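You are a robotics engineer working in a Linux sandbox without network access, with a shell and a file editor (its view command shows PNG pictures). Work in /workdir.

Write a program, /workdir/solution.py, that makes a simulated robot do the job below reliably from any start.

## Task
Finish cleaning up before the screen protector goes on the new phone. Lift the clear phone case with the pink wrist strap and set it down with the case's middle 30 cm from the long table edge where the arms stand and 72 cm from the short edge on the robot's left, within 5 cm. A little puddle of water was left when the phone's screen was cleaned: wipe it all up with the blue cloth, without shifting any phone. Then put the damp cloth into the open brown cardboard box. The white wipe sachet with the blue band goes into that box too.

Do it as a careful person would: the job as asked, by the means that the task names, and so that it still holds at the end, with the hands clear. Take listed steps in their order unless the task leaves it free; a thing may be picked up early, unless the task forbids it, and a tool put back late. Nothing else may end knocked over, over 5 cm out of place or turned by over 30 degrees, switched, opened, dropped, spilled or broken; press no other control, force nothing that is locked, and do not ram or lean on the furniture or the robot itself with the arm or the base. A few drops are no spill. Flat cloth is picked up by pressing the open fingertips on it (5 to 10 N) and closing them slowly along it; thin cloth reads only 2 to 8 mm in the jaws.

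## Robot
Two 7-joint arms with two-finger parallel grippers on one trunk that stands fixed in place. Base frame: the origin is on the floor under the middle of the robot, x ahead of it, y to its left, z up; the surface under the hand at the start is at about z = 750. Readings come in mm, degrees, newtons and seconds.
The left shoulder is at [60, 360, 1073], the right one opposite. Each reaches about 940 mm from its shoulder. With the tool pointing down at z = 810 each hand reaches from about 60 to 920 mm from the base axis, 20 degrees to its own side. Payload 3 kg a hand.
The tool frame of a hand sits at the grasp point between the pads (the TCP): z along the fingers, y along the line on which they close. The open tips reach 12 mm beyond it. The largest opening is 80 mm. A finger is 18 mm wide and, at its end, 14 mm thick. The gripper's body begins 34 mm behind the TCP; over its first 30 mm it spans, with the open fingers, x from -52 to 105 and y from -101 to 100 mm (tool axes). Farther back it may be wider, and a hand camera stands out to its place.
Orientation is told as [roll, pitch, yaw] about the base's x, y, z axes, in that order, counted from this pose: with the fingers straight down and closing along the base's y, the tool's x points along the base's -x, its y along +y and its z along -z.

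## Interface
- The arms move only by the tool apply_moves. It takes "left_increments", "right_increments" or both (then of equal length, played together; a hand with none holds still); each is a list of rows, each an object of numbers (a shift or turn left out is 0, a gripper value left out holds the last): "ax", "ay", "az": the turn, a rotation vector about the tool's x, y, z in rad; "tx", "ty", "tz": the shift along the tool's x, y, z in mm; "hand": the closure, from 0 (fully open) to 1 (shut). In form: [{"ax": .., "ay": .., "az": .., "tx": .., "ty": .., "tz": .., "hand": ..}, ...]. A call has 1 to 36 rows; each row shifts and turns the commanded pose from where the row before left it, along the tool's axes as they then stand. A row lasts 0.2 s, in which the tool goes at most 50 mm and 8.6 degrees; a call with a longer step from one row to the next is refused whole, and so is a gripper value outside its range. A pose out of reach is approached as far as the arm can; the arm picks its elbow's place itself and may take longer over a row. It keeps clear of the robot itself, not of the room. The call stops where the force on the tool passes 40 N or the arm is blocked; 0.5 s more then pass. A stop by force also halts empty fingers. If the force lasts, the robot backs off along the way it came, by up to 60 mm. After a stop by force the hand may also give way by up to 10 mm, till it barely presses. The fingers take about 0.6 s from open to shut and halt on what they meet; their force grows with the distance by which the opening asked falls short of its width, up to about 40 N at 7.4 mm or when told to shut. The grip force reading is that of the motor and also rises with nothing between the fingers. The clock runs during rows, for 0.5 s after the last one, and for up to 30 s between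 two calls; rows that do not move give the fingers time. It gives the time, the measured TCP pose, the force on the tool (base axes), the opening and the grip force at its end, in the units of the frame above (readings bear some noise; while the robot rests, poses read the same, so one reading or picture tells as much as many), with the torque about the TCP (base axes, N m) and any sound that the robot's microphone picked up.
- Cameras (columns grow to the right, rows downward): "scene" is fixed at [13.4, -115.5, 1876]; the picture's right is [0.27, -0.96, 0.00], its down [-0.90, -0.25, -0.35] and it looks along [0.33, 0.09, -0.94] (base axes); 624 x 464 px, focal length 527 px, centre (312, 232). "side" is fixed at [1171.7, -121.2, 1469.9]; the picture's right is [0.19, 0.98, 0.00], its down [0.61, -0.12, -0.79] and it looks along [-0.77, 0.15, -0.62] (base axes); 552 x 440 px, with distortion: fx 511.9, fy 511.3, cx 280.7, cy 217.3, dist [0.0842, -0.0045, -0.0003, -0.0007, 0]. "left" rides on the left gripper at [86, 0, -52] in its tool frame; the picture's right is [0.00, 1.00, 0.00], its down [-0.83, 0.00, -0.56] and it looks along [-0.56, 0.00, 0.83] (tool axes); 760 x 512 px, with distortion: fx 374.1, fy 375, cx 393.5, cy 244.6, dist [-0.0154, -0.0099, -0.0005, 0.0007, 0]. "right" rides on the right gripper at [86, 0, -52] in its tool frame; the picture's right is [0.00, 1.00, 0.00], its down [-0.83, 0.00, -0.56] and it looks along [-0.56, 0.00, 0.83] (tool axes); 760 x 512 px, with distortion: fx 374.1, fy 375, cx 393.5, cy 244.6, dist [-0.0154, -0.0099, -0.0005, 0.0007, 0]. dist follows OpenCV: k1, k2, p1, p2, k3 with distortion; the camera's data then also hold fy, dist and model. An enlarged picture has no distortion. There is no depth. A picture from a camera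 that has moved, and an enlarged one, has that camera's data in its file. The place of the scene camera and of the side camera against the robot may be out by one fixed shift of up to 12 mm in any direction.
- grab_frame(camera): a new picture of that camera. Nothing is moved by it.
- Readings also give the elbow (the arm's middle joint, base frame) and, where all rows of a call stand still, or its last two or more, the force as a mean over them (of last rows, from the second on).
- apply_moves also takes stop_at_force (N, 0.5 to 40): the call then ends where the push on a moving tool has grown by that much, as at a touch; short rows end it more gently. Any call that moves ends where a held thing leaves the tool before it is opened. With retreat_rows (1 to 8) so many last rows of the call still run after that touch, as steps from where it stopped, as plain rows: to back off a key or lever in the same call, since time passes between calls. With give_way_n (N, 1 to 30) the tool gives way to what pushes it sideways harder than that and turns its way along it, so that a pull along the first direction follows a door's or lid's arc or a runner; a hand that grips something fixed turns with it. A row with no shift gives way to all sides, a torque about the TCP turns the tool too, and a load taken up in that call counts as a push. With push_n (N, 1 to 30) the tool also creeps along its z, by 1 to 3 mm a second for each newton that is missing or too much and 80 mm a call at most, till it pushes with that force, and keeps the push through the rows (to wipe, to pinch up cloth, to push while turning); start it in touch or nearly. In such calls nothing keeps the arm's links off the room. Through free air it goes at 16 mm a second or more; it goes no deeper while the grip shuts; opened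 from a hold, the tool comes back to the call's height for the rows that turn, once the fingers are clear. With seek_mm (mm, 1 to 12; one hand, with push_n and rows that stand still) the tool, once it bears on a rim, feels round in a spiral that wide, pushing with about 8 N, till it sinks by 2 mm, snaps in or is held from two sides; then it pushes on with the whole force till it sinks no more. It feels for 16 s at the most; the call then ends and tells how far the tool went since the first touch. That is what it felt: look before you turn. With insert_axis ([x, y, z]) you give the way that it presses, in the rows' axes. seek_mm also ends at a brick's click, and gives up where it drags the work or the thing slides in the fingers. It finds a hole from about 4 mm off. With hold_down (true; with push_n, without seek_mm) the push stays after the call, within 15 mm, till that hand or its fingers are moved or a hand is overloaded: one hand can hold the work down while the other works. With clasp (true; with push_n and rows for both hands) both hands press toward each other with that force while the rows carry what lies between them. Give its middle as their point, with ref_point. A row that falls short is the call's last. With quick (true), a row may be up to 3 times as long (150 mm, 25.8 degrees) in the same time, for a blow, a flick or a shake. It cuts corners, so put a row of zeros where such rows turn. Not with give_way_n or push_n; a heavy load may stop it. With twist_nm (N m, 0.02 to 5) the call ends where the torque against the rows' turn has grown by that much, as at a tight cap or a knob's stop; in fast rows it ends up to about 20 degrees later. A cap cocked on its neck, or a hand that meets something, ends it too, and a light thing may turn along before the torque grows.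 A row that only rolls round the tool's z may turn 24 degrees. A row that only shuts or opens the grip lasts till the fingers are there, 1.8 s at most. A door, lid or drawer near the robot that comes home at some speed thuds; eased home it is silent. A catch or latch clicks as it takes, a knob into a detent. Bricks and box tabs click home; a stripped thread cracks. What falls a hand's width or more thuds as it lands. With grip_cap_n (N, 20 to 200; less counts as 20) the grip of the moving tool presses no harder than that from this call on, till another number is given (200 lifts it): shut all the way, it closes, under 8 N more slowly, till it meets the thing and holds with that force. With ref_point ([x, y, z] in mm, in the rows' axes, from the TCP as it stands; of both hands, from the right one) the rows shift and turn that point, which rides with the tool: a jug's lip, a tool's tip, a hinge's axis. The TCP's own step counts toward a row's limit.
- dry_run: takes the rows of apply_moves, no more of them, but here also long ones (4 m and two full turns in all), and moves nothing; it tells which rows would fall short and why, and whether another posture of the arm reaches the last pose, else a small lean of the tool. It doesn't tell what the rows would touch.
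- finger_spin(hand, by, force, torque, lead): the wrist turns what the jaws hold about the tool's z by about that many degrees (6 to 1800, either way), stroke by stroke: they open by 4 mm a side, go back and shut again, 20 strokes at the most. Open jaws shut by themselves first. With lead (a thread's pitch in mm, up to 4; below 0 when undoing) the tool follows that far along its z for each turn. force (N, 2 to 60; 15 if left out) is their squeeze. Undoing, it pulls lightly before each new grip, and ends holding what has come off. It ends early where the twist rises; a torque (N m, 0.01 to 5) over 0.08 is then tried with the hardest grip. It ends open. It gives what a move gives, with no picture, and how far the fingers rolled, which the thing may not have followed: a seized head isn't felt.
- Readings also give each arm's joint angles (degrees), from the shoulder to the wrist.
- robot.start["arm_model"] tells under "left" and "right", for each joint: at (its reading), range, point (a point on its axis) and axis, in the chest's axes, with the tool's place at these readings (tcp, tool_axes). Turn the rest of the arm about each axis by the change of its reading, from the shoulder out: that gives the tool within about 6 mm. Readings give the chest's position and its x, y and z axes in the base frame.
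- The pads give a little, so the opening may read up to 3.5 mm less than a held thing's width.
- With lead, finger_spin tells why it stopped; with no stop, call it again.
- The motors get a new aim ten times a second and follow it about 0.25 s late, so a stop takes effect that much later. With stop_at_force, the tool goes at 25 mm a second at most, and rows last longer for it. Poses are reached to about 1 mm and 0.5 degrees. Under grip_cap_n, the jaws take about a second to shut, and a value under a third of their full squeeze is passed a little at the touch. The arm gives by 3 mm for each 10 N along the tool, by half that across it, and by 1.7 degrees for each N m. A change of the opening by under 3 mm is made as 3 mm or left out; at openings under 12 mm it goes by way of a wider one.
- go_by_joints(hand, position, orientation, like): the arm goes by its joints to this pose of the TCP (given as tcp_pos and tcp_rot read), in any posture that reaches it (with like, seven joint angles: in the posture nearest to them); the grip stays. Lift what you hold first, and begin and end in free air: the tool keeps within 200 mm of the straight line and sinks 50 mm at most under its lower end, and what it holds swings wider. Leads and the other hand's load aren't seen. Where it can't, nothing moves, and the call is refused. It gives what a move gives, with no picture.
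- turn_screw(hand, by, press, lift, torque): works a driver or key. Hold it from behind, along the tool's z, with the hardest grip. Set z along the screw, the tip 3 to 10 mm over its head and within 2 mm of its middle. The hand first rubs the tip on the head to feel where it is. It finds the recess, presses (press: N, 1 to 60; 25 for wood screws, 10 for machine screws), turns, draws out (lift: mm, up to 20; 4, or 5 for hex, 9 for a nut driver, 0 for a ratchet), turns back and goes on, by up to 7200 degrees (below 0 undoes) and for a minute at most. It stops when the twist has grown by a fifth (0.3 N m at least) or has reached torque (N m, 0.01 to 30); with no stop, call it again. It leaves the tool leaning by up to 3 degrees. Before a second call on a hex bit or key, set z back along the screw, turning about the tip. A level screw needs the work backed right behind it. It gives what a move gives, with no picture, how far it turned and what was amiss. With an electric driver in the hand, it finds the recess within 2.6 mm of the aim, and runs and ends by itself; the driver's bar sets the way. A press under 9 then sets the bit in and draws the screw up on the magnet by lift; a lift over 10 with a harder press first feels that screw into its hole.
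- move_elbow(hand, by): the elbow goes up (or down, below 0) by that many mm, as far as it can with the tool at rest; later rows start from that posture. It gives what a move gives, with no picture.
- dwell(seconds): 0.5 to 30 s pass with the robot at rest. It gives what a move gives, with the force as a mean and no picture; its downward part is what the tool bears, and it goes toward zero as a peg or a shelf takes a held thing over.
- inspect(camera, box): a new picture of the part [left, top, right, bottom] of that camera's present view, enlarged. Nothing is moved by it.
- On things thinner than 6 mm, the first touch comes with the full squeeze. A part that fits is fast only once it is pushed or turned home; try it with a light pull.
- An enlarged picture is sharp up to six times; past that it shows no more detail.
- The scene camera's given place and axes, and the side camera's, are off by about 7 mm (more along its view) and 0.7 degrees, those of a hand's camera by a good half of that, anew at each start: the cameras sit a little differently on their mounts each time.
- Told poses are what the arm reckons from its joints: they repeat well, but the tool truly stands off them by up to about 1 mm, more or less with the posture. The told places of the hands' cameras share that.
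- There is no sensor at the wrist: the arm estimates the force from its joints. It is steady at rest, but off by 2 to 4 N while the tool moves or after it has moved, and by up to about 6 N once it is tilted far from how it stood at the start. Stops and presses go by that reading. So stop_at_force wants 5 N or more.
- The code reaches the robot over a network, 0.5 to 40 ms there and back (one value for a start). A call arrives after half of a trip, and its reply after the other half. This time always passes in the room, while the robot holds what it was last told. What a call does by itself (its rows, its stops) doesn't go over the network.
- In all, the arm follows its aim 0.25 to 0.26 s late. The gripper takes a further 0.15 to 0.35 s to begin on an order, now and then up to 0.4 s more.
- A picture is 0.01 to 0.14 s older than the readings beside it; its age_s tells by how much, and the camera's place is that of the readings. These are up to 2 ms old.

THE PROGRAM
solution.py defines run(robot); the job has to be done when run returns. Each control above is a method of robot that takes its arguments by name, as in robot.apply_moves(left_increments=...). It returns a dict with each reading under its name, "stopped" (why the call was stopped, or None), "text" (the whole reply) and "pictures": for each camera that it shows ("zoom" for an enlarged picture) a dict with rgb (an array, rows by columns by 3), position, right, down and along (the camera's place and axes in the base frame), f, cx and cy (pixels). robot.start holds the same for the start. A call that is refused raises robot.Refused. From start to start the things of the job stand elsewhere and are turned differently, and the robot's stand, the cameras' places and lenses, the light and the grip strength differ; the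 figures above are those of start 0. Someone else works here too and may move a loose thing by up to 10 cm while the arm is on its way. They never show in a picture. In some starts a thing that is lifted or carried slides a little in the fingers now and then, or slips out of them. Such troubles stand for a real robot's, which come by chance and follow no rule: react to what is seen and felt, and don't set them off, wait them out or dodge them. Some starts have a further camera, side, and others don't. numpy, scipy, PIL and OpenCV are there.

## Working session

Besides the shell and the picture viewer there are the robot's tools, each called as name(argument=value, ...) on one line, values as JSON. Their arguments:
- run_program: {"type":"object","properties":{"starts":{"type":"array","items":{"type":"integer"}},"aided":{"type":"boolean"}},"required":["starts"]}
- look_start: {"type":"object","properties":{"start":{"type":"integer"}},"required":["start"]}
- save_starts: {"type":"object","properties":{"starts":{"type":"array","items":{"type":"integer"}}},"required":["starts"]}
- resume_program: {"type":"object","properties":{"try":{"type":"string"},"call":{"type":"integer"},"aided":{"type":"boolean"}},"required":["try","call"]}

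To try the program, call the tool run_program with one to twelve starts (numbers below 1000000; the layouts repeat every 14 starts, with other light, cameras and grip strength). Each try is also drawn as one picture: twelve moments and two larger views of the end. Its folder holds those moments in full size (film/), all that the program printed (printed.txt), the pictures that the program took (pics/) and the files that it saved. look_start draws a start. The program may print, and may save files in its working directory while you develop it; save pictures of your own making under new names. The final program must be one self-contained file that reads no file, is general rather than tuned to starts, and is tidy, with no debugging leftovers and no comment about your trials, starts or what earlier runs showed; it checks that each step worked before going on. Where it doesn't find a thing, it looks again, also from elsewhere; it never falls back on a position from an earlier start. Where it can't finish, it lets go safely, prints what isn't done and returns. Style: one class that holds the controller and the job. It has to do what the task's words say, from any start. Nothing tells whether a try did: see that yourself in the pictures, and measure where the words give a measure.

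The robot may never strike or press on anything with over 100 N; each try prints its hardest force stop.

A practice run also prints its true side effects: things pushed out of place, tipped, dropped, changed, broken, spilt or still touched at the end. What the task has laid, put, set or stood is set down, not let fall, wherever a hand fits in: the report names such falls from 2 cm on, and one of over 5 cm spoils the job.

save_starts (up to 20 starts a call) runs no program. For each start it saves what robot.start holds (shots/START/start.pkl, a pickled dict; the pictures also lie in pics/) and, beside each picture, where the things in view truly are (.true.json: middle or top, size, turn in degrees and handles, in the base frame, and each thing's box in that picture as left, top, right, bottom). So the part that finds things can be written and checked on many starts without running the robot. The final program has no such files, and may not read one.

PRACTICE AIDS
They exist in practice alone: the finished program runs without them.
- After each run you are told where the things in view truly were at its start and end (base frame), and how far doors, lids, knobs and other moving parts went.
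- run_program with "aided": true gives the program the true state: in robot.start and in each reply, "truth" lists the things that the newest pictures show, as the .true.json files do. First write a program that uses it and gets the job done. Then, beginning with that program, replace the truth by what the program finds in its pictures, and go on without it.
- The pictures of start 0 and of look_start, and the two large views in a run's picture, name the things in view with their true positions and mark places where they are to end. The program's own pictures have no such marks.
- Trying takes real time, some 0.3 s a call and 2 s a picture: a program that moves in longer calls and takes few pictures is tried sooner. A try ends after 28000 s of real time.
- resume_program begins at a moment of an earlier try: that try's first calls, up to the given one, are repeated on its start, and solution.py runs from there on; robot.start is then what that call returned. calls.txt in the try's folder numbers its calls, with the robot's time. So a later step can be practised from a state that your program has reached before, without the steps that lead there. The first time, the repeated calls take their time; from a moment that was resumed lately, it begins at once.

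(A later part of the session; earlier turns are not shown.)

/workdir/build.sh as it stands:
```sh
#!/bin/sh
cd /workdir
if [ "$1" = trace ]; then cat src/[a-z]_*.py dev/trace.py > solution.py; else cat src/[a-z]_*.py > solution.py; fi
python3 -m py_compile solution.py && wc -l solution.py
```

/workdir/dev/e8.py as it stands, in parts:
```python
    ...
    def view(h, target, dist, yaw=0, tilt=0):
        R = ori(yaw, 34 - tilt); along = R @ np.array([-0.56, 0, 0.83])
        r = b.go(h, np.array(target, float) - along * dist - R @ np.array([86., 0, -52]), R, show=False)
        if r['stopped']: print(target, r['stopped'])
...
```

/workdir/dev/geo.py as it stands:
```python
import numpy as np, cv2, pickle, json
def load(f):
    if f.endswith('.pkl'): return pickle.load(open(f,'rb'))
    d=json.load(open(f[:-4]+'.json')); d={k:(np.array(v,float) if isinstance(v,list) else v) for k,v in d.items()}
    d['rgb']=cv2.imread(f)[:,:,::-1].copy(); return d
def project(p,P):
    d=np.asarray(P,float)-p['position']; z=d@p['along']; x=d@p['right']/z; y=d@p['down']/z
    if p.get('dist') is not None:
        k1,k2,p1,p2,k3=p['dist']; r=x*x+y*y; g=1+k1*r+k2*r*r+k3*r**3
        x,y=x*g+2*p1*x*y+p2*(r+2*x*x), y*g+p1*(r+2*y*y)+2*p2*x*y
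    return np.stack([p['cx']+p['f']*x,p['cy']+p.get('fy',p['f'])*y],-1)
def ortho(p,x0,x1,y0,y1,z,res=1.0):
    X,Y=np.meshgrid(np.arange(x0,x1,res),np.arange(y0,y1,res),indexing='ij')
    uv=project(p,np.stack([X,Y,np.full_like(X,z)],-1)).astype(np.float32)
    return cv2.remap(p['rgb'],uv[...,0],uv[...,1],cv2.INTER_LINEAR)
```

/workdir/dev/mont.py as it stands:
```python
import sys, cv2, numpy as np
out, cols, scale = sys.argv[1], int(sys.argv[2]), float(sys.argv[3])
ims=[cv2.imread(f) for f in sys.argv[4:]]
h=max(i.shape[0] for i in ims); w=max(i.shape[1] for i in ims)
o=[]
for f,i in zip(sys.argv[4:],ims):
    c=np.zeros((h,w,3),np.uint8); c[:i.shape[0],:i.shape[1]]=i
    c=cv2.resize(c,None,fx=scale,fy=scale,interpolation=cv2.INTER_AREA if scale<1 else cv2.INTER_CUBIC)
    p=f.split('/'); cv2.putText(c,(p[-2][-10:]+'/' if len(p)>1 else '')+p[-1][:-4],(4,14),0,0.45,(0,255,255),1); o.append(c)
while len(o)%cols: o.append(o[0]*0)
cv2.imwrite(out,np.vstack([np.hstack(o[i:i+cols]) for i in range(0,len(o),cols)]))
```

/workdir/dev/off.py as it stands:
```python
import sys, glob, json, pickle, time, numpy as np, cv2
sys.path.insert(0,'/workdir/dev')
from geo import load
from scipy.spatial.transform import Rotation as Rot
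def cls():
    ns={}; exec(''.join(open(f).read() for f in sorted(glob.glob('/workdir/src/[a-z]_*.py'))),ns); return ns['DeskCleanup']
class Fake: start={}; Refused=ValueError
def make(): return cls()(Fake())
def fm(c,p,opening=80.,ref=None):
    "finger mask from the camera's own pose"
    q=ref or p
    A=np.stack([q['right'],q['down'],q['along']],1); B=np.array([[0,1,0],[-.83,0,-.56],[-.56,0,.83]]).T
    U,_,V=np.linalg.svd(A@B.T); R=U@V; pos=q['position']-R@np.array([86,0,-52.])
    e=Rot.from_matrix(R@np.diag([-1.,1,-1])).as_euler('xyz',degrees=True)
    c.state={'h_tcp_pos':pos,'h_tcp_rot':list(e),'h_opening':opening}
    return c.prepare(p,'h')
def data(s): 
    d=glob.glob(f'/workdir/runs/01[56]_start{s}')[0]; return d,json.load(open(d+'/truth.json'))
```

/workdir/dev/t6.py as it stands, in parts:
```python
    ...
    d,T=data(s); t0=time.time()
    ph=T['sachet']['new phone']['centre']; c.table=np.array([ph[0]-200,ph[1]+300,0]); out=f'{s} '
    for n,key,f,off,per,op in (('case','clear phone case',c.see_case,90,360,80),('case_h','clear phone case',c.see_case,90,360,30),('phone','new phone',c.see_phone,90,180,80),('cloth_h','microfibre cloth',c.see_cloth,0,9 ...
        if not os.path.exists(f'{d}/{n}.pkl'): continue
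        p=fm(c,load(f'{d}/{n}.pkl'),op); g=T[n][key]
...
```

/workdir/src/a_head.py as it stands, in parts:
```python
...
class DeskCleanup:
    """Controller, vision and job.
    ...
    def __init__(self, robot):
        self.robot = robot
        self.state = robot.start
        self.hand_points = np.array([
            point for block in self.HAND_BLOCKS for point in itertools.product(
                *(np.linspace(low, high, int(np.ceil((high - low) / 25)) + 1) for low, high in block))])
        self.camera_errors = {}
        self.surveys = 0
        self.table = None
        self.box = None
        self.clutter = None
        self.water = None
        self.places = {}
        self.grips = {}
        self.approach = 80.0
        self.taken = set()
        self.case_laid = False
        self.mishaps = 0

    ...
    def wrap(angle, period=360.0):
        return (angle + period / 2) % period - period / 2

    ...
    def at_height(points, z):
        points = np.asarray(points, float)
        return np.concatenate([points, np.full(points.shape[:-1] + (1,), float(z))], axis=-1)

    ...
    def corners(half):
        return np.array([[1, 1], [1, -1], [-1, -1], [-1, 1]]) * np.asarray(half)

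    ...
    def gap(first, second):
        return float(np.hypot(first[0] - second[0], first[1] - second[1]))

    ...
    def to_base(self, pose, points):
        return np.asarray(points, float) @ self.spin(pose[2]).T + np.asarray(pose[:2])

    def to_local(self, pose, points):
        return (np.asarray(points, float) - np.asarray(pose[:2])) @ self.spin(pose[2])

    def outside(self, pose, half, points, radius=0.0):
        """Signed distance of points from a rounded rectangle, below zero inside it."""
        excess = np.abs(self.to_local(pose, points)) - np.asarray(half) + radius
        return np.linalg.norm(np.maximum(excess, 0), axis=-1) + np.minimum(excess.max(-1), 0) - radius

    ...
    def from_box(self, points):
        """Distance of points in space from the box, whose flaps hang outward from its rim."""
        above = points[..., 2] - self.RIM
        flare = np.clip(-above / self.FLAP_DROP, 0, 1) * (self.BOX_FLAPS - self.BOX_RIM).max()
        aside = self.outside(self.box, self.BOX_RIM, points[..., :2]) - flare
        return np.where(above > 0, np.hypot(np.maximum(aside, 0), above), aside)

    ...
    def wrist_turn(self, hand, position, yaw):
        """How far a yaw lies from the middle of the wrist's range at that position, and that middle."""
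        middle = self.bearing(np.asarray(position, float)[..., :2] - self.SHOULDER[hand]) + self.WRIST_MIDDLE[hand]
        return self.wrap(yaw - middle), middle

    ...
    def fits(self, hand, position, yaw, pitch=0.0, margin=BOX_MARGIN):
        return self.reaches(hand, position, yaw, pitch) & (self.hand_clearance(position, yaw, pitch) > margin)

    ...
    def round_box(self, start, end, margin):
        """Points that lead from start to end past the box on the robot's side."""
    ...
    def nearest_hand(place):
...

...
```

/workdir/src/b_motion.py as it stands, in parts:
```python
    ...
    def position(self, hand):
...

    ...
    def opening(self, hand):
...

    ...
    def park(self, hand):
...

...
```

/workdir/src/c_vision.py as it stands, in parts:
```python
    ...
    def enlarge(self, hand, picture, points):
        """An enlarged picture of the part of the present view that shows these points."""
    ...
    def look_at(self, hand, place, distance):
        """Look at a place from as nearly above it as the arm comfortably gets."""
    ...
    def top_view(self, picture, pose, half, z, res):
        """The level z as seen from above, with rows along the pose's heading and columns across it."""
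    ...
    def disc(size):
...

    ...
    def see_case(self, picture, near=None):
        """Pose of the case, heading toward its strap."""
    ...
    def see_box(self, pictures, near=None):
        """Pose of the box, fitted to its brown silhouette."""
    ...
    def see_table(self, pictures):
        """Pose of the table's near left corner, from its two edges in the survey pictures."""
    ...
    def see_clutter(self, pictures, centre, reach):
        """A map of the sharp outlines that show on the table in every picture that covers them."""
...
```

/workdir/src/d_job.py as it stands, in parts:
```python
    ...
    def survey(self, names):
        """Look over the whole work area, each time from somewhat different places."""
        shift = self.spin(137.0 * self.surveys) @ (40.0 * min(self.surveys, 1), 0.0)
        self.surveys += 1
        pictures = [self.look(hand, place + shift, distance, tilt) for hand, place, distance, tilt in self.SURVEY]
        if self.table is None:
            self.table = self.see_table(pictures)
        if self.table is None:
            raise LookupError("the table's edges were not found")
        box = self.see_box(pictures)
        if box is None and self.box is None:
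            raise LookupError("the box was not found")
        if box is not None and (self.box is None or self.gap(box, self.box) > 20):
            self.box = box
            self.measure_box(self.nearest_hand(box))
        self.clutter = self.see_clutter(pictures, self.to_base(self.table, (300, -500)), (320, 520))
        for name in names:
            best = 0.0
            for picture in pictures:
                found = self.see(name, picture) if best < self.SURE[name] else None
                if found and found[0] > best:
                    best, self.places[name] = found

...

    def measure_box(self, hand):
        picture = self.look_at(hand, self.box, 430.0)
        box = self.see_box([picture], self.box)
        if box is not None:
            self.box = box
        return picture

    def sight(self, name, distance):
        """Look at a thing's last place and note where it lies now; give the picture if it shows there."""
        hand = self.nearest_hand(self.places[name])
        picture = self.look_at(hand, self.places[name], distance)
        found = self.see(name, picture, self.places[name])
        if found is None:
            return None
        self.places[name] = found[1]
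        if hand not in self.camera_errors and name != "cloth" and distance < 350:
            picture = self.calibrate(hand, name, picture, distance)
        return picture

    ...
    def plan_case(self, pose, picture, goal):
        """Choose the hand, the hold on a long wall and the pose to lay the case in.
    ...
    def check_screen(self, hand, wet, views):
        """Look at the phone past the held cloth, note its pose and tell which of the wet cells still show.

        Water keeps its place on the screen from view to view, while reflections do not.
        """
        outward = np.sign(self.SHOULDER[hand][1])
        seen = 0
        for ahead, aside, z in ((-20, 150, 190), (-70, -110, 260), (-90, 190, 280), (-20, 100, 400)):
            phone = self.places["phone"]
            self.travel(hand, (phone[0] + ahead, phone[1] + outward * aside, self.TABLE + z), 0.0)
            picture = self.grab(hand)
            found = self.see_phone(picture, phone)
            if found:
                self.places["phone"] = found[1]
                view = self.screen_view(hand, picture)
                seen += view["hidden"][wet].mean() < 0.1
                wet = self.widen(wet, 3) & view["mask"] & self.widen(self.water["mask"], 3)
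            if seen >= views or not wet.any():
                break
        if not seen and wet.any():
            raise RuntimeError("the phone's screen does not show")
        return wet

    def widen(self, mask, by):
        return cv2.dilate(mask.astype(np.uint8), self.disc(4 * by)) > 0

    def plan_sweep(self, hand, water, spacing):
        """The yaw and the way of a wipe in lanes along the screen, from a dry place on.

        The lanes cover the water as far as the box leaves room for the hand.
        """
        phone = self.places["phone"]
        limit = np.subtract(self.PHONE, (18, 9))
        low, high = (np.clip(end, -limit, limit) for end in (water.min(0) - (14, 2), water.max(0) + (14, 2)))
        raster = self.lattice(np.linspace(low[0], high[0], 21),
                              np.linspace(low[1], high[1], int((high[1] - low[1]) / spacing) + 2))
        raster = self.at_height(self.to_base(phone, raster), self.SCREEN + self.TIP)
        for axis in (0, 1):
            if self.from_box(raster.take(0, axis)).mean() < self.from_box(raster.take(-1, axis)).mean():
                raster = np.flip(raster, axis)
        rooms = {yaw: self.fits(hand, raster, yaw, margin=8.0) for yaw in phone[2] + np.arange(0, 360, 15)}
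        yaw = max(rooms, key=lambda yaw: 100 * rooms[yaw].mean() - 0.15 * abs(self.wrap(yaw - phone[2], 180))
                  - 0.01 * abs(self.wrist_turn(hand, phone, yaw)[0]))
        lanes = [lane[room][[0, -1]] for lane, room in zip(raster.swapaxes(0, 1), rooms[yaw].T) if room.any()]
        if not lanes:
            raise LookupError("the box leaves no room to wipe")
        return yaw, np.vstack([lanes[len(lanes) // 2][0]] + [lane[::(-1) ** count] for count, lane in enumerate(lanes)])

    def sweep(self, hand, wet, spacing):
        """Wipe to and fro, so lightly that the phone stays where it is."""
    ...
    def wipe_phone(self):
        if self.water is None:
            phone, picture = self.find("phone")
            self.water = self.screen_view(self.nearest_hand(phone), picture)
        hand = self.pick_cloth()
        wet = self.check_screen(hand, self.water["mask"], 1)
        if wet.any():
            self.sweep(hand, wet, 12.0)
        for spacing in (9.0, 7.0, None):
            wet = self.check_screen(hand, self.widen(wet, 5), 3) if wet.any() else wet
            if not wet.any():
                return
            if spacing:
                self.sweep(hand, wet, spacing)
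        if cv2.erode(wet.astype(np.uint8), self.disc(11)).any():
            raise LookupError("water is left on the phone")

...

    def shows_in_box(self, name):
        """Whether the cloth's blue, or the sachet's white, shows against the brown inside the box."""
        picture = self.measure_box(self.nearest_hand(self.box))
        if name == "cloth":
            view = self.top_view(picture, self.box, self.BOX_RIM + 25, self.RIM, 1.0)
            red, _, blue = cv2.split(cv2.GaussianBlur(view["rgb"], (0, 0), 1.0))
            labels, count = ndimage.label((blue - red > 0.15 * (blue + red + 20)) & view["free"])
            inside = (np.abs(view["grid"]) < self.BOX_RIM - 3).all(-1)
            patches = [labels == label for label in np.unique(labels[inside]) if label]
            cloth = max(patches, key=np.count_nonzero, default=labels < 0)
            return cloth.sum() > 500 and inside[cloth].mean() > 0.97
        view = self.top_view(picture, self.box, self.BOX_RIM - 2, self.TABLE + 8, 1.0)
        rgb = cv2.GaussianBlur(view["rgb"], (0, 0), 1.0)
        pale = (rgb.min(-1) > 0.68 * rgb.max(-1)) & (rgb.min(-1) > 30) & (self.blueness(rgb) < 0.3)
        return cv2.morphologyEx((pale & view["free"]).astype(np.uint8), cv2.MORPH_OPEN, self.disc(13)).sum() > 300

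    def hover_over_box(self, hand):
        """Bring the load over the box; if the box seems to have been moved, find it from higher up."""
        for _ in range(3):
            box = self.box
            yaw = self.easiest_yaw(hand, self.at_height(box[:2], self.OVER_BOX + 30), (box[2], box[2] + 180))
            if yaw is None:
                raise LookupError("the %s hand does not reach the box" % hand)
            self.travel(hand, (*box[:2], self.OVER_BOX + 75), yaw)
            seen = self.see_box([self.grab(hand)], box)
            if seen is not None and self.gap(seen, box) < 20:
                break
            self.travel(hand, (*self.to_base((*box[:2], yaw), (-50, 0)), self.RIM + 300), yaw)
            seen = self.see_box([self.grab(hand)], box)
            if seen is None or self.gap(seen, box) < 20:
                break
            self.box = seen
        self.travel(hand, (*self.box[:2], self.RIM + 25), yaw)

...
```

```bash
cd /workdir && python3 - <<'EOF'
exec(open('/dev/stdin').read()) if False else None
def sub(path, old, new):
    s=open(path).read(); assert s.count(old)==1, (path, old[:60], s.count(old)); open(path,'w').write(s.replace(old,new))
D='src/d_job.py'
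sub(D,'''                wet = self.widen(wet, 3) & view["mask"] & self.widen(self.water["mask"], 3)
''','''                wet = view["mask"] & (cv2.dilate(wet.astype(np.uint8), self.disc(11)) > 0)
''')
sub(D,'''    def widen(self, mask, by):
        return cv2.dilate(mask.astype(np.uint8), self.disc(4 * by)) > 0

''','')
sub(D,'''        if wet.any():
            self.sweep(hand, wet, 12.0)
        for spacing in (9.0, 7.0, None):
            wet = self.check_screen(hand, self.widen(wet, 5), 3) if wet.any() else wet
            if not wet.any():
                return
            if spacing:
                self.sweep(hand, wet, spacing)
''','''        for spacing in (12.0, 9.0, 7.0):
            if wet.any():
                self.sweep(hand, wet, spacing)
            wet = self.check_screen(hand, np.ones_like(wet), 3)
            if not wet.any():
                return
''')
EOF
cat > dev/edit.py <<'EOF'
def sub(path, old, new):
    s=open(path).read(); assert s.count(old)==1, (path, old[:60], s.count(old)); open(path,'w').write(s.replace(old,new))
def between(path, a, b, new):
    s=open(path).read(); i=s.index(a); j=s.index(b,i) if b else len(s); open(path,'w').write(s[:i]+new+s[j:])
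A,B,C,D=('/workdir/src/%s.py'%n for n in ('a_head','b_motion','c_vision','d_job'))
EOF
cat > dev/trace.py <<'EOF'


def _trace():
    import pickle, traceback
    log = open('trace.txt', 'w')
    def fmt(v):
        if isinstance(v, dict): return 'pic' if 'rgb' in v else '{}'
        if isinstance(v, np.ndarray) and v.dtype == bool: return '%.0fmm2' % (v.sum() / 4)
        if isinstance(v, np.ndarray): return str(np.round(v, 1).tolist()) if v.size < 7 else 'n=%d' % len(v)
        if isinstance(v, (tuple, list)): return '(' + ','.join(map(fmt, v)) + ')' if len(v) < 7 else 'n=%d' % len(v)
        if isinstance(v, (float, np.floating)): return '%.1f' % v
        return 'fn' if callable(v) else str(v)
    count = [0]; tiles = []
    def wrapm(name, args):
        f = getattr(DeskCleanup, name)
        def g(self, *a, **k):
            try:
                r = f(self, *a, **k)
            except (RuntimeError, LookupError) as e:
                print('%.0f ! %s %r' % (self.state['clock'], name, e), {h: (self.position(h).tolist(), self.opening(h)) for h in self.SHOULDER} if name in ('take', 'touch_down', 'play', 'sink') else '', file=log, flush=True)
                if name == 'play': print('    ', self.state['stopped'], file=log)
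                raise
            if name == 'play':
                if r and 'as much as' not in r: print('%.0f stop: %s' % (self.state['clock'], r[:110]), self.opening(a[0]), file=log, flush=True)
                return r
            extra = ' open %.1f' % self.opening(a[0]) if name == 'take' else ' err %s' % fmt(self.camera_errors.get(a[0])) if name == 'calibrate' else ' %s %s' % (fmt(self.places['phone']), '') if name == 'check_screen' else ''
            if name == 'plan_sweep': w = self.to_local(self.places['phone'], r[1][:, :2]); extra = ' ' + str(np.round(w).astype(int).tolist()).replace(' ', '')
            if name == 'hover_over_box': extra = ' ' + fmt(self.box)
            print('%.0f %s%s -> %s%s' % (self.state['clock'], name, fmt(a[:args]) if args else '', fmt(r), extra), file=log, flush=True)
            return r
        setattr(DeskCleanup, name, g)
    for n, k in (('find', 1), ('calibrate', 1), ('plan_case', 0), ('touch_down', 0), ('take', 2), ('check_screen', 0), ('shows_in_box', 1), ('plan_drag', 0), ('survey', 1), ('plan_sweep', 0), ('cloth_clings', 0), ('play', 0), ('hover_over_box', 0), ('hover', 2)): wrapm(n, k)
    def tile(view):
        im = np.clip(255 * (view['rgb'] / 255) ** 0.6, 0, 255).astype(np.uint8)[..., ::-1].copy()
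        cv2.drawContours(im, cv2.findContours(view['mask'].astype(np.uint8), cv2.RETR_LIST, cv2.CHAIN_APPROX_NONE)[0], -1, (0, 0, 255), 1)
        return im
    water = DeskCleanup.see_water
    def sw(self, picture, phone):
        count[0] += 1; pickle.dump((picture, phone), open('water%d.pkl' % count[0], 'wb')); v = water(self, picture, phone); tiles.append(tile(v)); cv2.imwrite('screens.png', np.hstack(tiles)); return v
    DeskCleanup.see_water = sw
    mb = DeskCleanup.measure_box
    def m(self, hand):
        p = mb(self, hand); count[0] += 1; pickle.dump((p, self.box, self.table), open('box%d.pkl' % count[0], 'wb')); self.lastbox = p; return p
    DeskCleanup.measure_box = m
    rn = DeskCleanup.run
    def run2(self):
        rn(self)
        if 'phone' in self.places:
            try:
                ph = self.places['phone']; p = self.look_at('left', ph, 290.0)
                p = self.enlarge('left', p, self.at_height(self.to_base(ph, self.corners(np.add(self.PHONE, 8))), self.SCREEN)); self.park('left')
                g = lambda v: np.clip(255 * (v['rgb'] / 255) ** 0.7, 0, 255).astype(np.uint8)[:250, :, ::-1]
                cv2.imwrite('final.png', np.hstack([g(self.top_view(p, ph, (90, 46), self.SCREEN, 0.72)), g(self.top_view(self.lastbox, self.box, (125, 95), self.RIM, 1.0))]))
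            except Exception: traceback.print_exc()
        print('table', fmt(self.table), 'clock', self.state['clock'])
    DeskCleanup.run = run2
_trace()
EOF
cat > dev/t7.py <<'EOF'
from off import *
for s in map(int,sys.argv[1:]):
    c=make(); d,T=data(s); t0=time.time(); t=dict(T['sachet']); t.update(T['R2'])
    P=[fm(c,load(f'{d}/{n}.pkl')) for n in ('L1','L2','R1','R2')]
    ph=t['new phone']['centre']; ex,ey=ph[0]-200,ph[1]+300
    c.table=c.see_table(P); c.box=c.see_box(P); goal=c.to_base(c.table,c.GOAL_FROM_EDGES)
    c.clutter=c.see_clutter(P,c.to_base(c.table,(300,-500)),(320,520))
    for n,k,off in (('case','clear phone case',90),('phone','new phone',90),('cloth','microfibre cloth',0),('sachet','wet wipe sachet',90)):
        c.places[n]=np.array([*t[k]['centre'][:2],t[k].get('yaw',0)+off])
    pic=fm(c,load(d+'/case.pkl')); pose=c.see_case(pic,c.places['case'])[1]; t0=time.time()
    hand,hold,flip,target=c.plan_case(pose,pic,goal)
    out=f'{s} {hand} {hold} {flip} off {np.round(target-[*goal,0])} %.1fs'%(time.time()-t0)
    im=np.dstack([c.clutter['mask']*120]*3).astype(np.uint8).copy()
    def poly(pts,col,closed=True): cv2.polylines(im,[np.round((np.array(pts)-c.clutter['origin'])/2)[:,::-1].astype(np.int32)],closed,col,1)
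    def drawcase(p,col): poly(c.to_base(p,c.corners(c.CASE)),col); poly(c.to_base(p,[(86,0),(200,0)]),col)
    poly(c.to_base(c.box,c.corners(c.BOX_FLAPS)),(0,120,255)); drawcase(pose,(255,0,255)); drawcase(target,(0,255,0)); poly(c.to_base(c.places['sachet'],c.corners(c.SACHET)),(255,255,0))
    ring=np.array([86.,0]); above=np.array([*c.to_base(target,(120,0)),target[2]]); a,b=c.to_base(pose,ring),c.to_base(above,ring)
    poly([a]+c.round_box(a,b,75.)+[b],(0,255,255),False)
    if c.gap(target,goal)>c.GOAL_TOLERANCE:
        c.places['case']=target; blank=dict(pic); blank['rgb']=pic['rgb']*0
        hand,hold,flip,t2=c.plan_case(target,blank,goal); drawcase(t2,(0,0,255)); target=t2
        out+=f' then {hand} {hold} {flip} off {np.round(t2-[*goal,0])}'
    t0=time.time(); yaw,way=c.plan_sweep('left',np.array([[-50,-27],[32,27.]]),12)
    out+=f'\n    sweep {yaw:.0f} '+str(np.round(c.to_local(c.places['phone'],way[:,:2])).astype(int).tolist()).replace(' ','')+' %.1fs'%(time.time()-t0)
    print(out,flush=True); cv2.putText(im,str(s),(3,15),0,.5,(0,255,255)); cv2.imwrite(f'view/plan{s}.png',im)
EOF
sed -i 's/c.state={/c.grips={}; c.state={/' dev/off.py
(python3 dev/t7.py 14 15 16 17 18 19 20 > /tmp/a.txt 2>&1 & python3 dev/t7.py 21 22 23 24 25 26 27 > /tmp/b.txt 2>&1; wait); cat /tmp/a.txt /tmp/b.txt; python3 dev/mont.py view/m1.png 4 0.65 view/plan{14..27}.png
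```

```text
14 left [ 45. -41.] 0 off [   0.    0. -150.] 1.6s
    sweep 0 [[-64,-6],[-64,29],[46,29],[46,17],[-64,17],[-64,6],[46,6],[46,-6],[-64,-6],[-64,-17],[35,-17],[24,-29],[-64,-29]] 0.2s
15 right [ 45. -41.] 0 off [  0.   0. -20.] 1.9s
    sweep 0 [[-64,-6],[-64,29],[46,29],[46,17],[-64,17],[-64,6],[46,6],[40,-6],[-64,-6],[-64,-17],[24,-17],[18,-29],[-64,-29]] 0.2s
16 right [ 45. -41.] 0 off [  0.   0. -10.] 1.8s
    sweep 315 [[-64,-6],[-64,29],[46,29],[46,17],[-64,17],[-64,6],[46,6],[46,-6],[-64,-6],[-64,-17],[46,-17],[46,-29],[-64,-29]] 0.2s
17 left [ 45. -41.] 0 off [ -14.   14. -160.] 1.7s
    sweep 330 [[-64,-6],[-64,29],[46,29],[46,17],[-64,17],[-64,6],[46,6],[46,-6],[-64,-6],[-64,-17],[46,-17],[46,-29],[-64,-29]] 0.2s
18 left [45. 41.] 0 off [-14.  14. 150.] 1.6s
    sweep 345 [[-64,-6],[-64,29],[46,29],[46,17],[-64,17],[-64,6],[46,6],[46,-6],[-64,-6],[-64,-17],[46,-17],[46,-29],[-64,-29]] 0.2s
19 left [45. 41.] 0 off [  0.   0. 120.] 1.1s
    sweep 0 [[-64,-6],[-64,29],[46,29],[46,17],[-64,17],[-64,6],[46,6],[46,-6],[-64,-6],[-64,-17],[46,-17],[46,-29],[-64,-29]] 0.2s
20 left [ 45. -41.] 0 off [   0.    0. -140.] 1.0s
    sweep 345 [[-64,-6],[-64,29],[46,29],[46,17],[-64,17],[-64,6],[46,6],[46,-6],[-64,-6],[-64,-17],[35,-17],[13,-29],[-64,-29]] 0.2s
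21 left [ 45. -41.] 0 off [   0.  -14. -150.] 1.7s
    sweep 345 [[-64,-6],[-64,29],[46,29],[46,17],[-64,17],[-64,6],[46,6],[46,-6],[-64,-6],[-64,-17],[46,-17],[46,-29],[-64,-29]] 0.2s
22 right [ 45. -41.] 0 off [  0.   0. -40.] 1.8s
    sweep 315 [[-64,-6],[-64,29],[46,29],[46,17],[-64,17],[-64,6],[46,6],[46,-6],[-64,-6],[-64,-17],[-4,-17],[-20,-29],[-64,-29]] 0.2s
23 right [ 45. -41.] 0 off [  0.   0. -40.] 1.6s
    sweep 0 [[-64,-6],[-64,29],[46,29],[46,17],[-64,17],[-64,6],[46,6],[46,-6],[-64,-6],[-64,-17],[40,-17],[18,-29],[-64,-29]] 0.2s
24 left [45. 41.] 0 off [-151.  -63.   30.] 1.7s then right [25. 41.] 0 off [  0.   0. -40.]
    sweep 285 [[46,-6],[46,29],[-64,29],[-64,17],[46,17],[46,6],[-64,6],[-64,-6],[46,-6],[46,-17],[-64,-17],[-64,-29],[46,-29]] 0.2s
25 left [ 45. -41.] 0 off [ -30.   40. -180.] 1.6s then right [25. 41.] 180 off [   0.    0. -180.]
    sweep 0 [[-64,-6],[-64,29],[46,29],[46,17],[-64,17],[-64,6],[46,6],[46,-6],[-64,-6],[-64,-17],[35,-17],[18,-29],[-64,-29]] 0.2s
26 right [ 45. -41.] 0 off [  0.   0. -20.] 1.8s
    sweep 330 [[-64,-6],[-64,29],[46,29],[46,17],[-64,17],[-64,6],[46,6],[8,-6],[-64,-6],[-64,-17],[-4,-17],[-9,-29],[-64,-29]] 0.2s
27 left [45. 41.] 0 off [  0.   0. 130.] 1.6s
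    sweep 0 [[-64,-6],[-64,29],[35,29],[40,17],[-64,17],[-64,6],[40,6],[40,-6],[-64,-6],[-64,-17],[40,-17],[30,-29],[-64,-29]] 0.2s
```

View /workdir/view/m1.png

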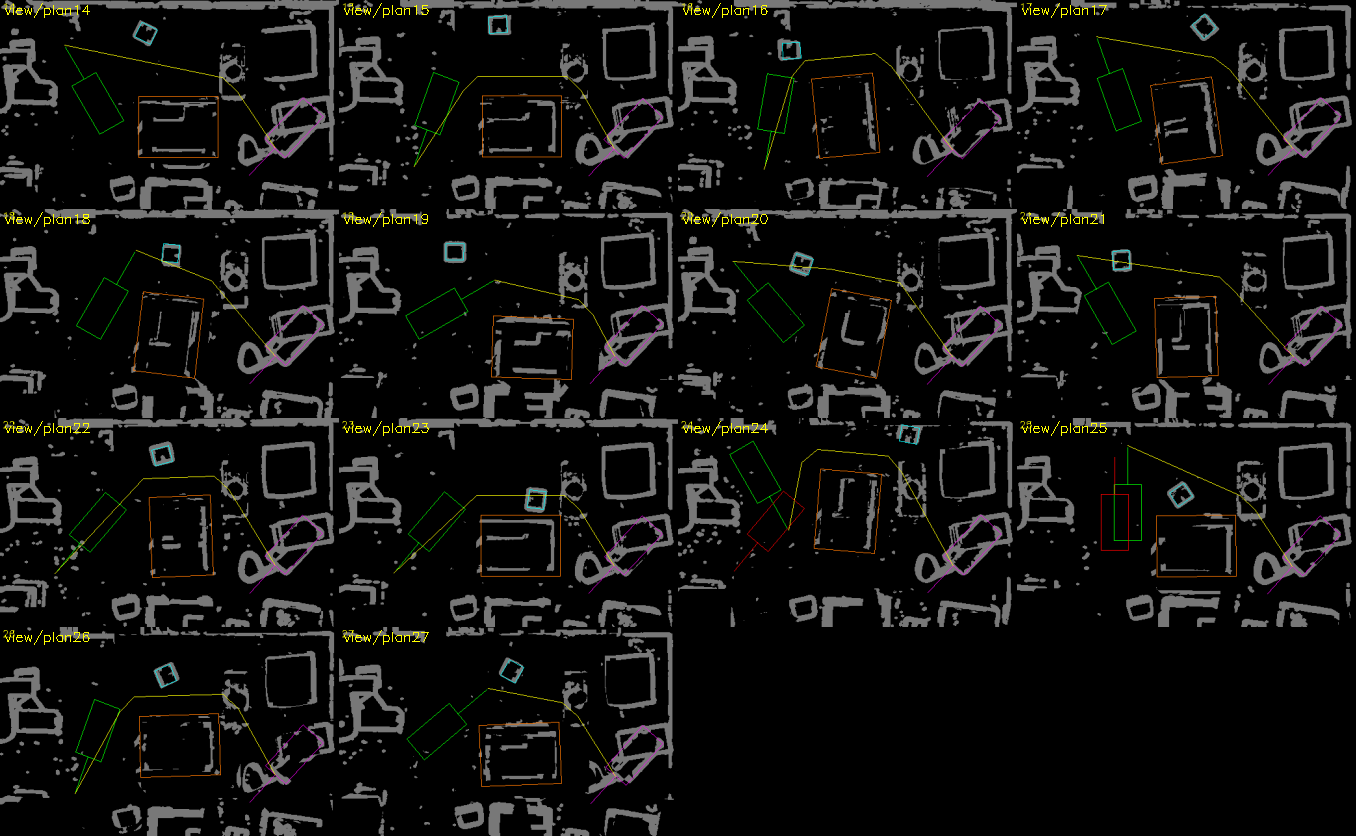

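```bash
cd /workdir && python3 - <<'EOF'
exec(open('dev/edit.py').read())
sub(A,'''        flare = np.clip(-above / self.FLAP_DROP, 0, 1) * (self.BOX_FLAPS - self.BOX_RIM).max()
        aside = self.outside(self.box, self.BOX_RIM, points[..., :2]) - flare
''','''        flare = np.clip(-above / self.FLAP_DROP, 0, 1)[..., None] * (self.BOX_FLAPS - self.BOX_RIM)
        aside = np.minimum(*(self.outside(self.box, self.BOX_RIM + flare * side, points[..., :2])
                             for side in np.eye(2)))
''')
between(D,'        rooms = {yaw:','        if not lanes:','''        drops = self.to_base(phone, water[::len(water) // 400 + 1])
        options = []
        for yaw in phone[2] + np.arange(0, 360, 15):
            room = self.fits(hand, raster, yaw, margin=6.0)
            missed = np.linalg.norm(drops[:, None] - raster[room][:, :2], axis=-1).min(-1, initial=200) - spacing / 2
            cost = (5 * np.mean(np.maximum(missed, 0) ** 2) - 30 * room.mean()
                    + 0.1 * abs(self.wrap(yaw - phone[2], 180)) + 0.01 * abs(self.wrist_turn(hand, phone, yaw)[0]))
            options.append((cost, yaw, room))
        _, yaw, room = min(options, key=lambda option: option[0])
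        lanes = [lane[free][[0, -1]] for lane, free in zip(raster.swapaxes(0, 1), room.T) if free.any()]
''')
sub('dev/t7.py',"np.array([[-50,-27],[32,27.]])","np.array([[-50,-20],[32,20.]]+[(x,y) for x in range(-27,28,3) for y in range(-27,28,3) if x*x+y*y<=729])")
EOF
(python3 dev/t7.py 14 15 20 > /tmp/a.txt 2>&1 & python3 dev/t7.py 22 25 26 27 > /tmp/b.txt 2>&1; wait); cat /tmp/a.txt /tmp/b.txt; cat > dev/t10.py <<'EOF'
from off import *
c=make()
for f in sys.argv[1:]:
    p,box,table=pickle.load(open(f,'rb')); c.box=box; c.measure_box=lambda h:p
    print(f[9:],c.shows_in_box('cloth'),c.shows_in_box('sachet'),end=' | ')
EOF
python3 dev/t10.py runs/019_start3/box{1,5,6}.pkl runs/019_start0/box{1,8,14}.pkl runs/019_start1/box{1,11,18}.pkl runs/019_start9/box{1,11,18}.pkl; ./build.sh trace
```

```text
14 left [ 45. -41.] 0 off [   0.    0. -150.] 2.1s
    sweep 0 [[-64,-6],[-64,29],[46,29],[46,17],[-64,17],[-64,6],[46,6],[46,-6],[-64,-6],[-64,-17],[40,-17],[35,-29],[-64,-29]] 0.5s
15 right [ 45. -41.] 0 off [  0.   0. -20.] 2.3s
    sweep 0 [[-64,-6],[-64,29],[46,29],[46,17],[-64,17],[-64,6],[46,6],[40,-6],[-64,-6],[-64,-17],[35,-17],[35,-29],[-64,-29]] 0.5s
20 left [ 0. 41.] 0 off [-14. -14.  20.] 2.1s
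    sweep 345 [[-64,-6],[-64,29],[46,29],[46,17],[-64,17],[-64,6],[46,6],[46,-6],[-64,-6],[-64,-17],[40,-17],[30,-29],[-64,-29]] 0.5s
22 right [ 45. -41.] 0 off [  0.   0. -40.] 2.2s
    sweep 315 [[-64,-6],[-64,29],[46,29],[46,17],[-64,17],[-64,6],[46,6],[46,-6],[-64,-6],[-64,-17],[46,-17],[-4,-29],[-64,-29]] 0.4s
25 left [ 45. -41.] 0 off [ -30.   40. -180.] 2.0s then right [25. 41.] 180 off [   0.    0. -180.]
    sweep 0 [[-64,-6],[-64,29],[46,29],[46,17],[-64,17],[-64,6],[46,6],[46,-6],[-64,-6],[-64,-17],[40,-17],[30,-29],[-64,-29]] 0.5s
26 right [ 45. -41.] 0 off [  0.   0. -20.] 2.2s
    sweep 345 [[-64,-6],[-64,29],[40,29],[35,17],[-64,17],[-64,6],[35,6],[24,-6],[-64,-6],[-64,-17],[8,-17],[8,-29],[-64,-29]] 0.5s
27 left [45. 41.] 0 off [  7.  -7. 130.] 2.0s
    sweep 0 [[-64,-6],[-64,29],[40,29],[40,17],[-64,17],[-64,6],[40,6],[40,-6],[-64,-6],[-64,-17],[40,-17],[30,-29],[-64,-29]] 0.5s
start3/box1.pkl False False | start3/box5.pkl True False | start3/box6.pkl True True | start0/box1.pkl False True | start0/box8.pkl False True | start0/box14.pkl False True | start1/box1.pkl False True | start1/box11.pkl False True | start1/box18.pkl False False | start9/box1.pkl False True | start9/box11.pkl True True | start9/box18.pkl True True | 1309 solution.py
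```

```bash
cd /workdir && cat > dev/t11.py <<'EOF'
from off import *
c=make(); ims=[]
for f in sys.argv[1:]:
    p,box,table=pickle.load(open(f,'rb')); c.box=box
    v=c.top_view(p,box,c.BOX_RIM-2,c.TABLE+8,1.0); rgb=cv2.GaussianBlur(v['rgb'],(0,0),1.0)
    r=rgb.min(-1)/rgb.max(-1)
    ims.append(np.vstack([np.clip(255*(rgb/255)**.6,0,255).astype(np.uint8)[...,::-1],cv2.applyColorMap((np.clip((r-.4)/.5,0,1)*255).astype(np.uint8),cv2.COLORMAP_JET)]))
cv2.imwrite('view/m1.png',np.hstack(ims))
EOF
python3 dev/t11.py runs/019_start3/box{1,6}.pkl runs/019_start0/box{1,14}.pkl runs/019_start1/box{1,18}.pkl runs/019_start9/box{11,18}.pkl
```

```text
(no output)
```

View /workdir/view/m1.png

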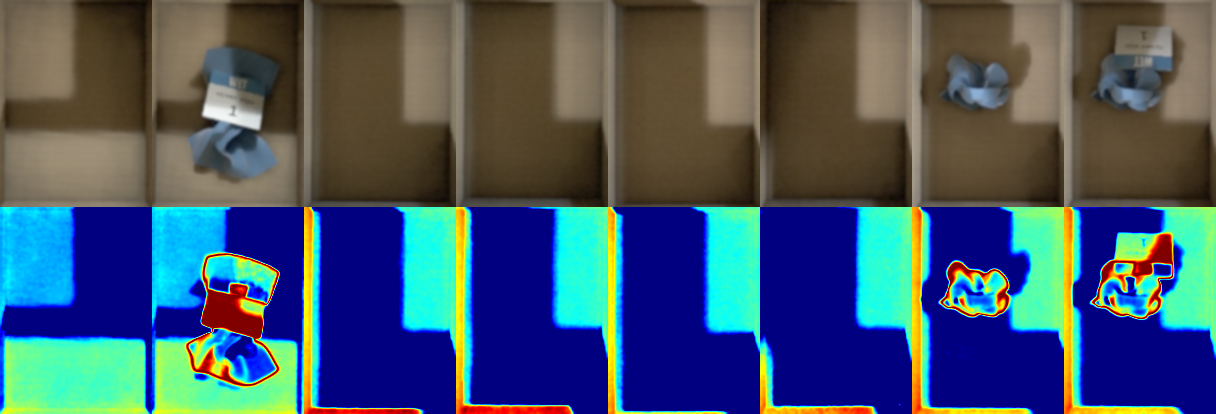

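```bash
cd /workdir && python3 - <<'EOF'
exec(open('dev/edit.py').read())
between(D,'    def measure_box','    def sight','''    def measure_box(self):
        """Look into the box, note its pose and give a top view of its opening."""
        picture = self.look_at(self.nearest_hand(self.box), self.box, 430.0)
        box = self.see_box([picture], self.box)
        if box is not None:
            self.box = box
        view = self.top_view(picture, self.box, self.BOX_RIM + 25, self.RIM, 1.0)
        view["rgb"] = cv2.GaussianBlur(view["rgb"], (0, 0), 1.2)
        if "sachet" not in self.taken:
            self.box_without_sachet = view
        return view

''')
sub(D,'self.measure_box(self.nearest_hand(box))','self.measure_box()')
sub(D,'''            self.box = box
            self.measure_box()''','''            turn = 0.0 if self.box is None else 180 * round((self.box[2] - box[2]) / 180)
            self.box = box + (0, 0, turn)
            self.measure_box()''')
between(D,'    def shows_in_box','    def hover_over_box','''    def shows_in_box(self, name):
        """Whether the box holds a blue patch clear of its rim (the cloth) or a new pale one (the sachet)."""
        view = self.measure_box()
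        inside = (np.abs(view["grid"]) < self.BOX_RIM - 3).all(-1)
        if name == "cloth":
            red, _, blue = cv2.split(view["rgb"])
            labels, _ = ndimage.label((blue - red > 0.15 * (blue + red + 20)) & view["free"])
            patches = [labels == label for label in np.unique(labels[inside]) if label]
            cloth = max(patches, key=np.count_nonzero, default=labels < 0)
            return cloth.sum() > 500 and inside[cloth].mean() > 0.97
        gain = np.log((view["rgb"].min(-1) + 15) / (self.box_without_sachet["rgb"].min(-1) + 15))
        paler = (gain - np.median(gain[inside]) > 0.3) & inside & view["free"]
        return cv2.morphologyEx(paler.astype(np.uint8), cv2.MORPH_OPEN, self.disc(9)).sum() > 200

''')
sub(A,'''        self.clutter = None
''','''        self.box_without_sachet = None
        self.clutter = None
''')
sub('dev/trace.py',"""    def m(self, hand):
        p = mb(self, hand); count[0] += 1; pickle.dump((p, self.box, self.table), open('box%d.pkl' % count[0], 'wb')); self.lastbox = p; return p""","""    def m(self):
        p = mb(self); count[0] += 1; pickle.dump((p, self.box, self.table), open('box%d.pkl' % count[0], 'wb')); self.lastbox = p; return p""")
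sub('dev/trace.py',"g(self.top_view(self.lastbox, self.box, (125, 95), self.RIM, 1.0))","g(self.lastbox)")
EOF
cat > dev/t10.py <<'EOF'
from off import *
c=make(); c.see_box=lambda *a: None
for s,ns in ((3,(1,5,6)),(0,(1,8,14)),(1,(1,11,18)),(9,(11,12,18))):
    c.taken=set()
    for n in ns:
        p,box,table=pickle.load(open(f'runs/019_start{s}/box{n}.pkl','rb')); c.box=box; c.look_at=lambda *h:p
        if n!=ns[0]: c.taken={'sachet'}
        print(s,n,c.shows_in_box('cloth'),c.shows_in_box('sachet'),end=' | ')
EOF
python3 dev/t10.py; ./build.sh trace
```

```text
3 1 False False | 3 5 True True | 3 6 True True | 0 1 False False | 0 8 False False | 0 14 False True | 1 1 False False | 1 11 False False | 1 18 False True | 9 11 True False | 9 12 True False | 9 18 True True | 1314 solution.py
```

```bash
cd /workdir && python3 - <<'EOF'
exec(open('dev/edit.py').read())
sub(D,'''        picture = self.look_at(self.nearest_hand(self.box), self.box, 430.0)
        box = self.see_box([picture], self.box)
        if box is not None:
            self.box = box
''','''        for _ in range(2):
            aim = self.box
            picture = self.look_at(self.nearest_hand(aim), aim, 430.0)
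            seen = self.see_box([picture], aim)
            self.box = aim if seen is None else seen
            if self.gap(self.box, aim) < 15:
                break
''')
EOF
./build.sh trace
```

```text
1317 solution.py
```

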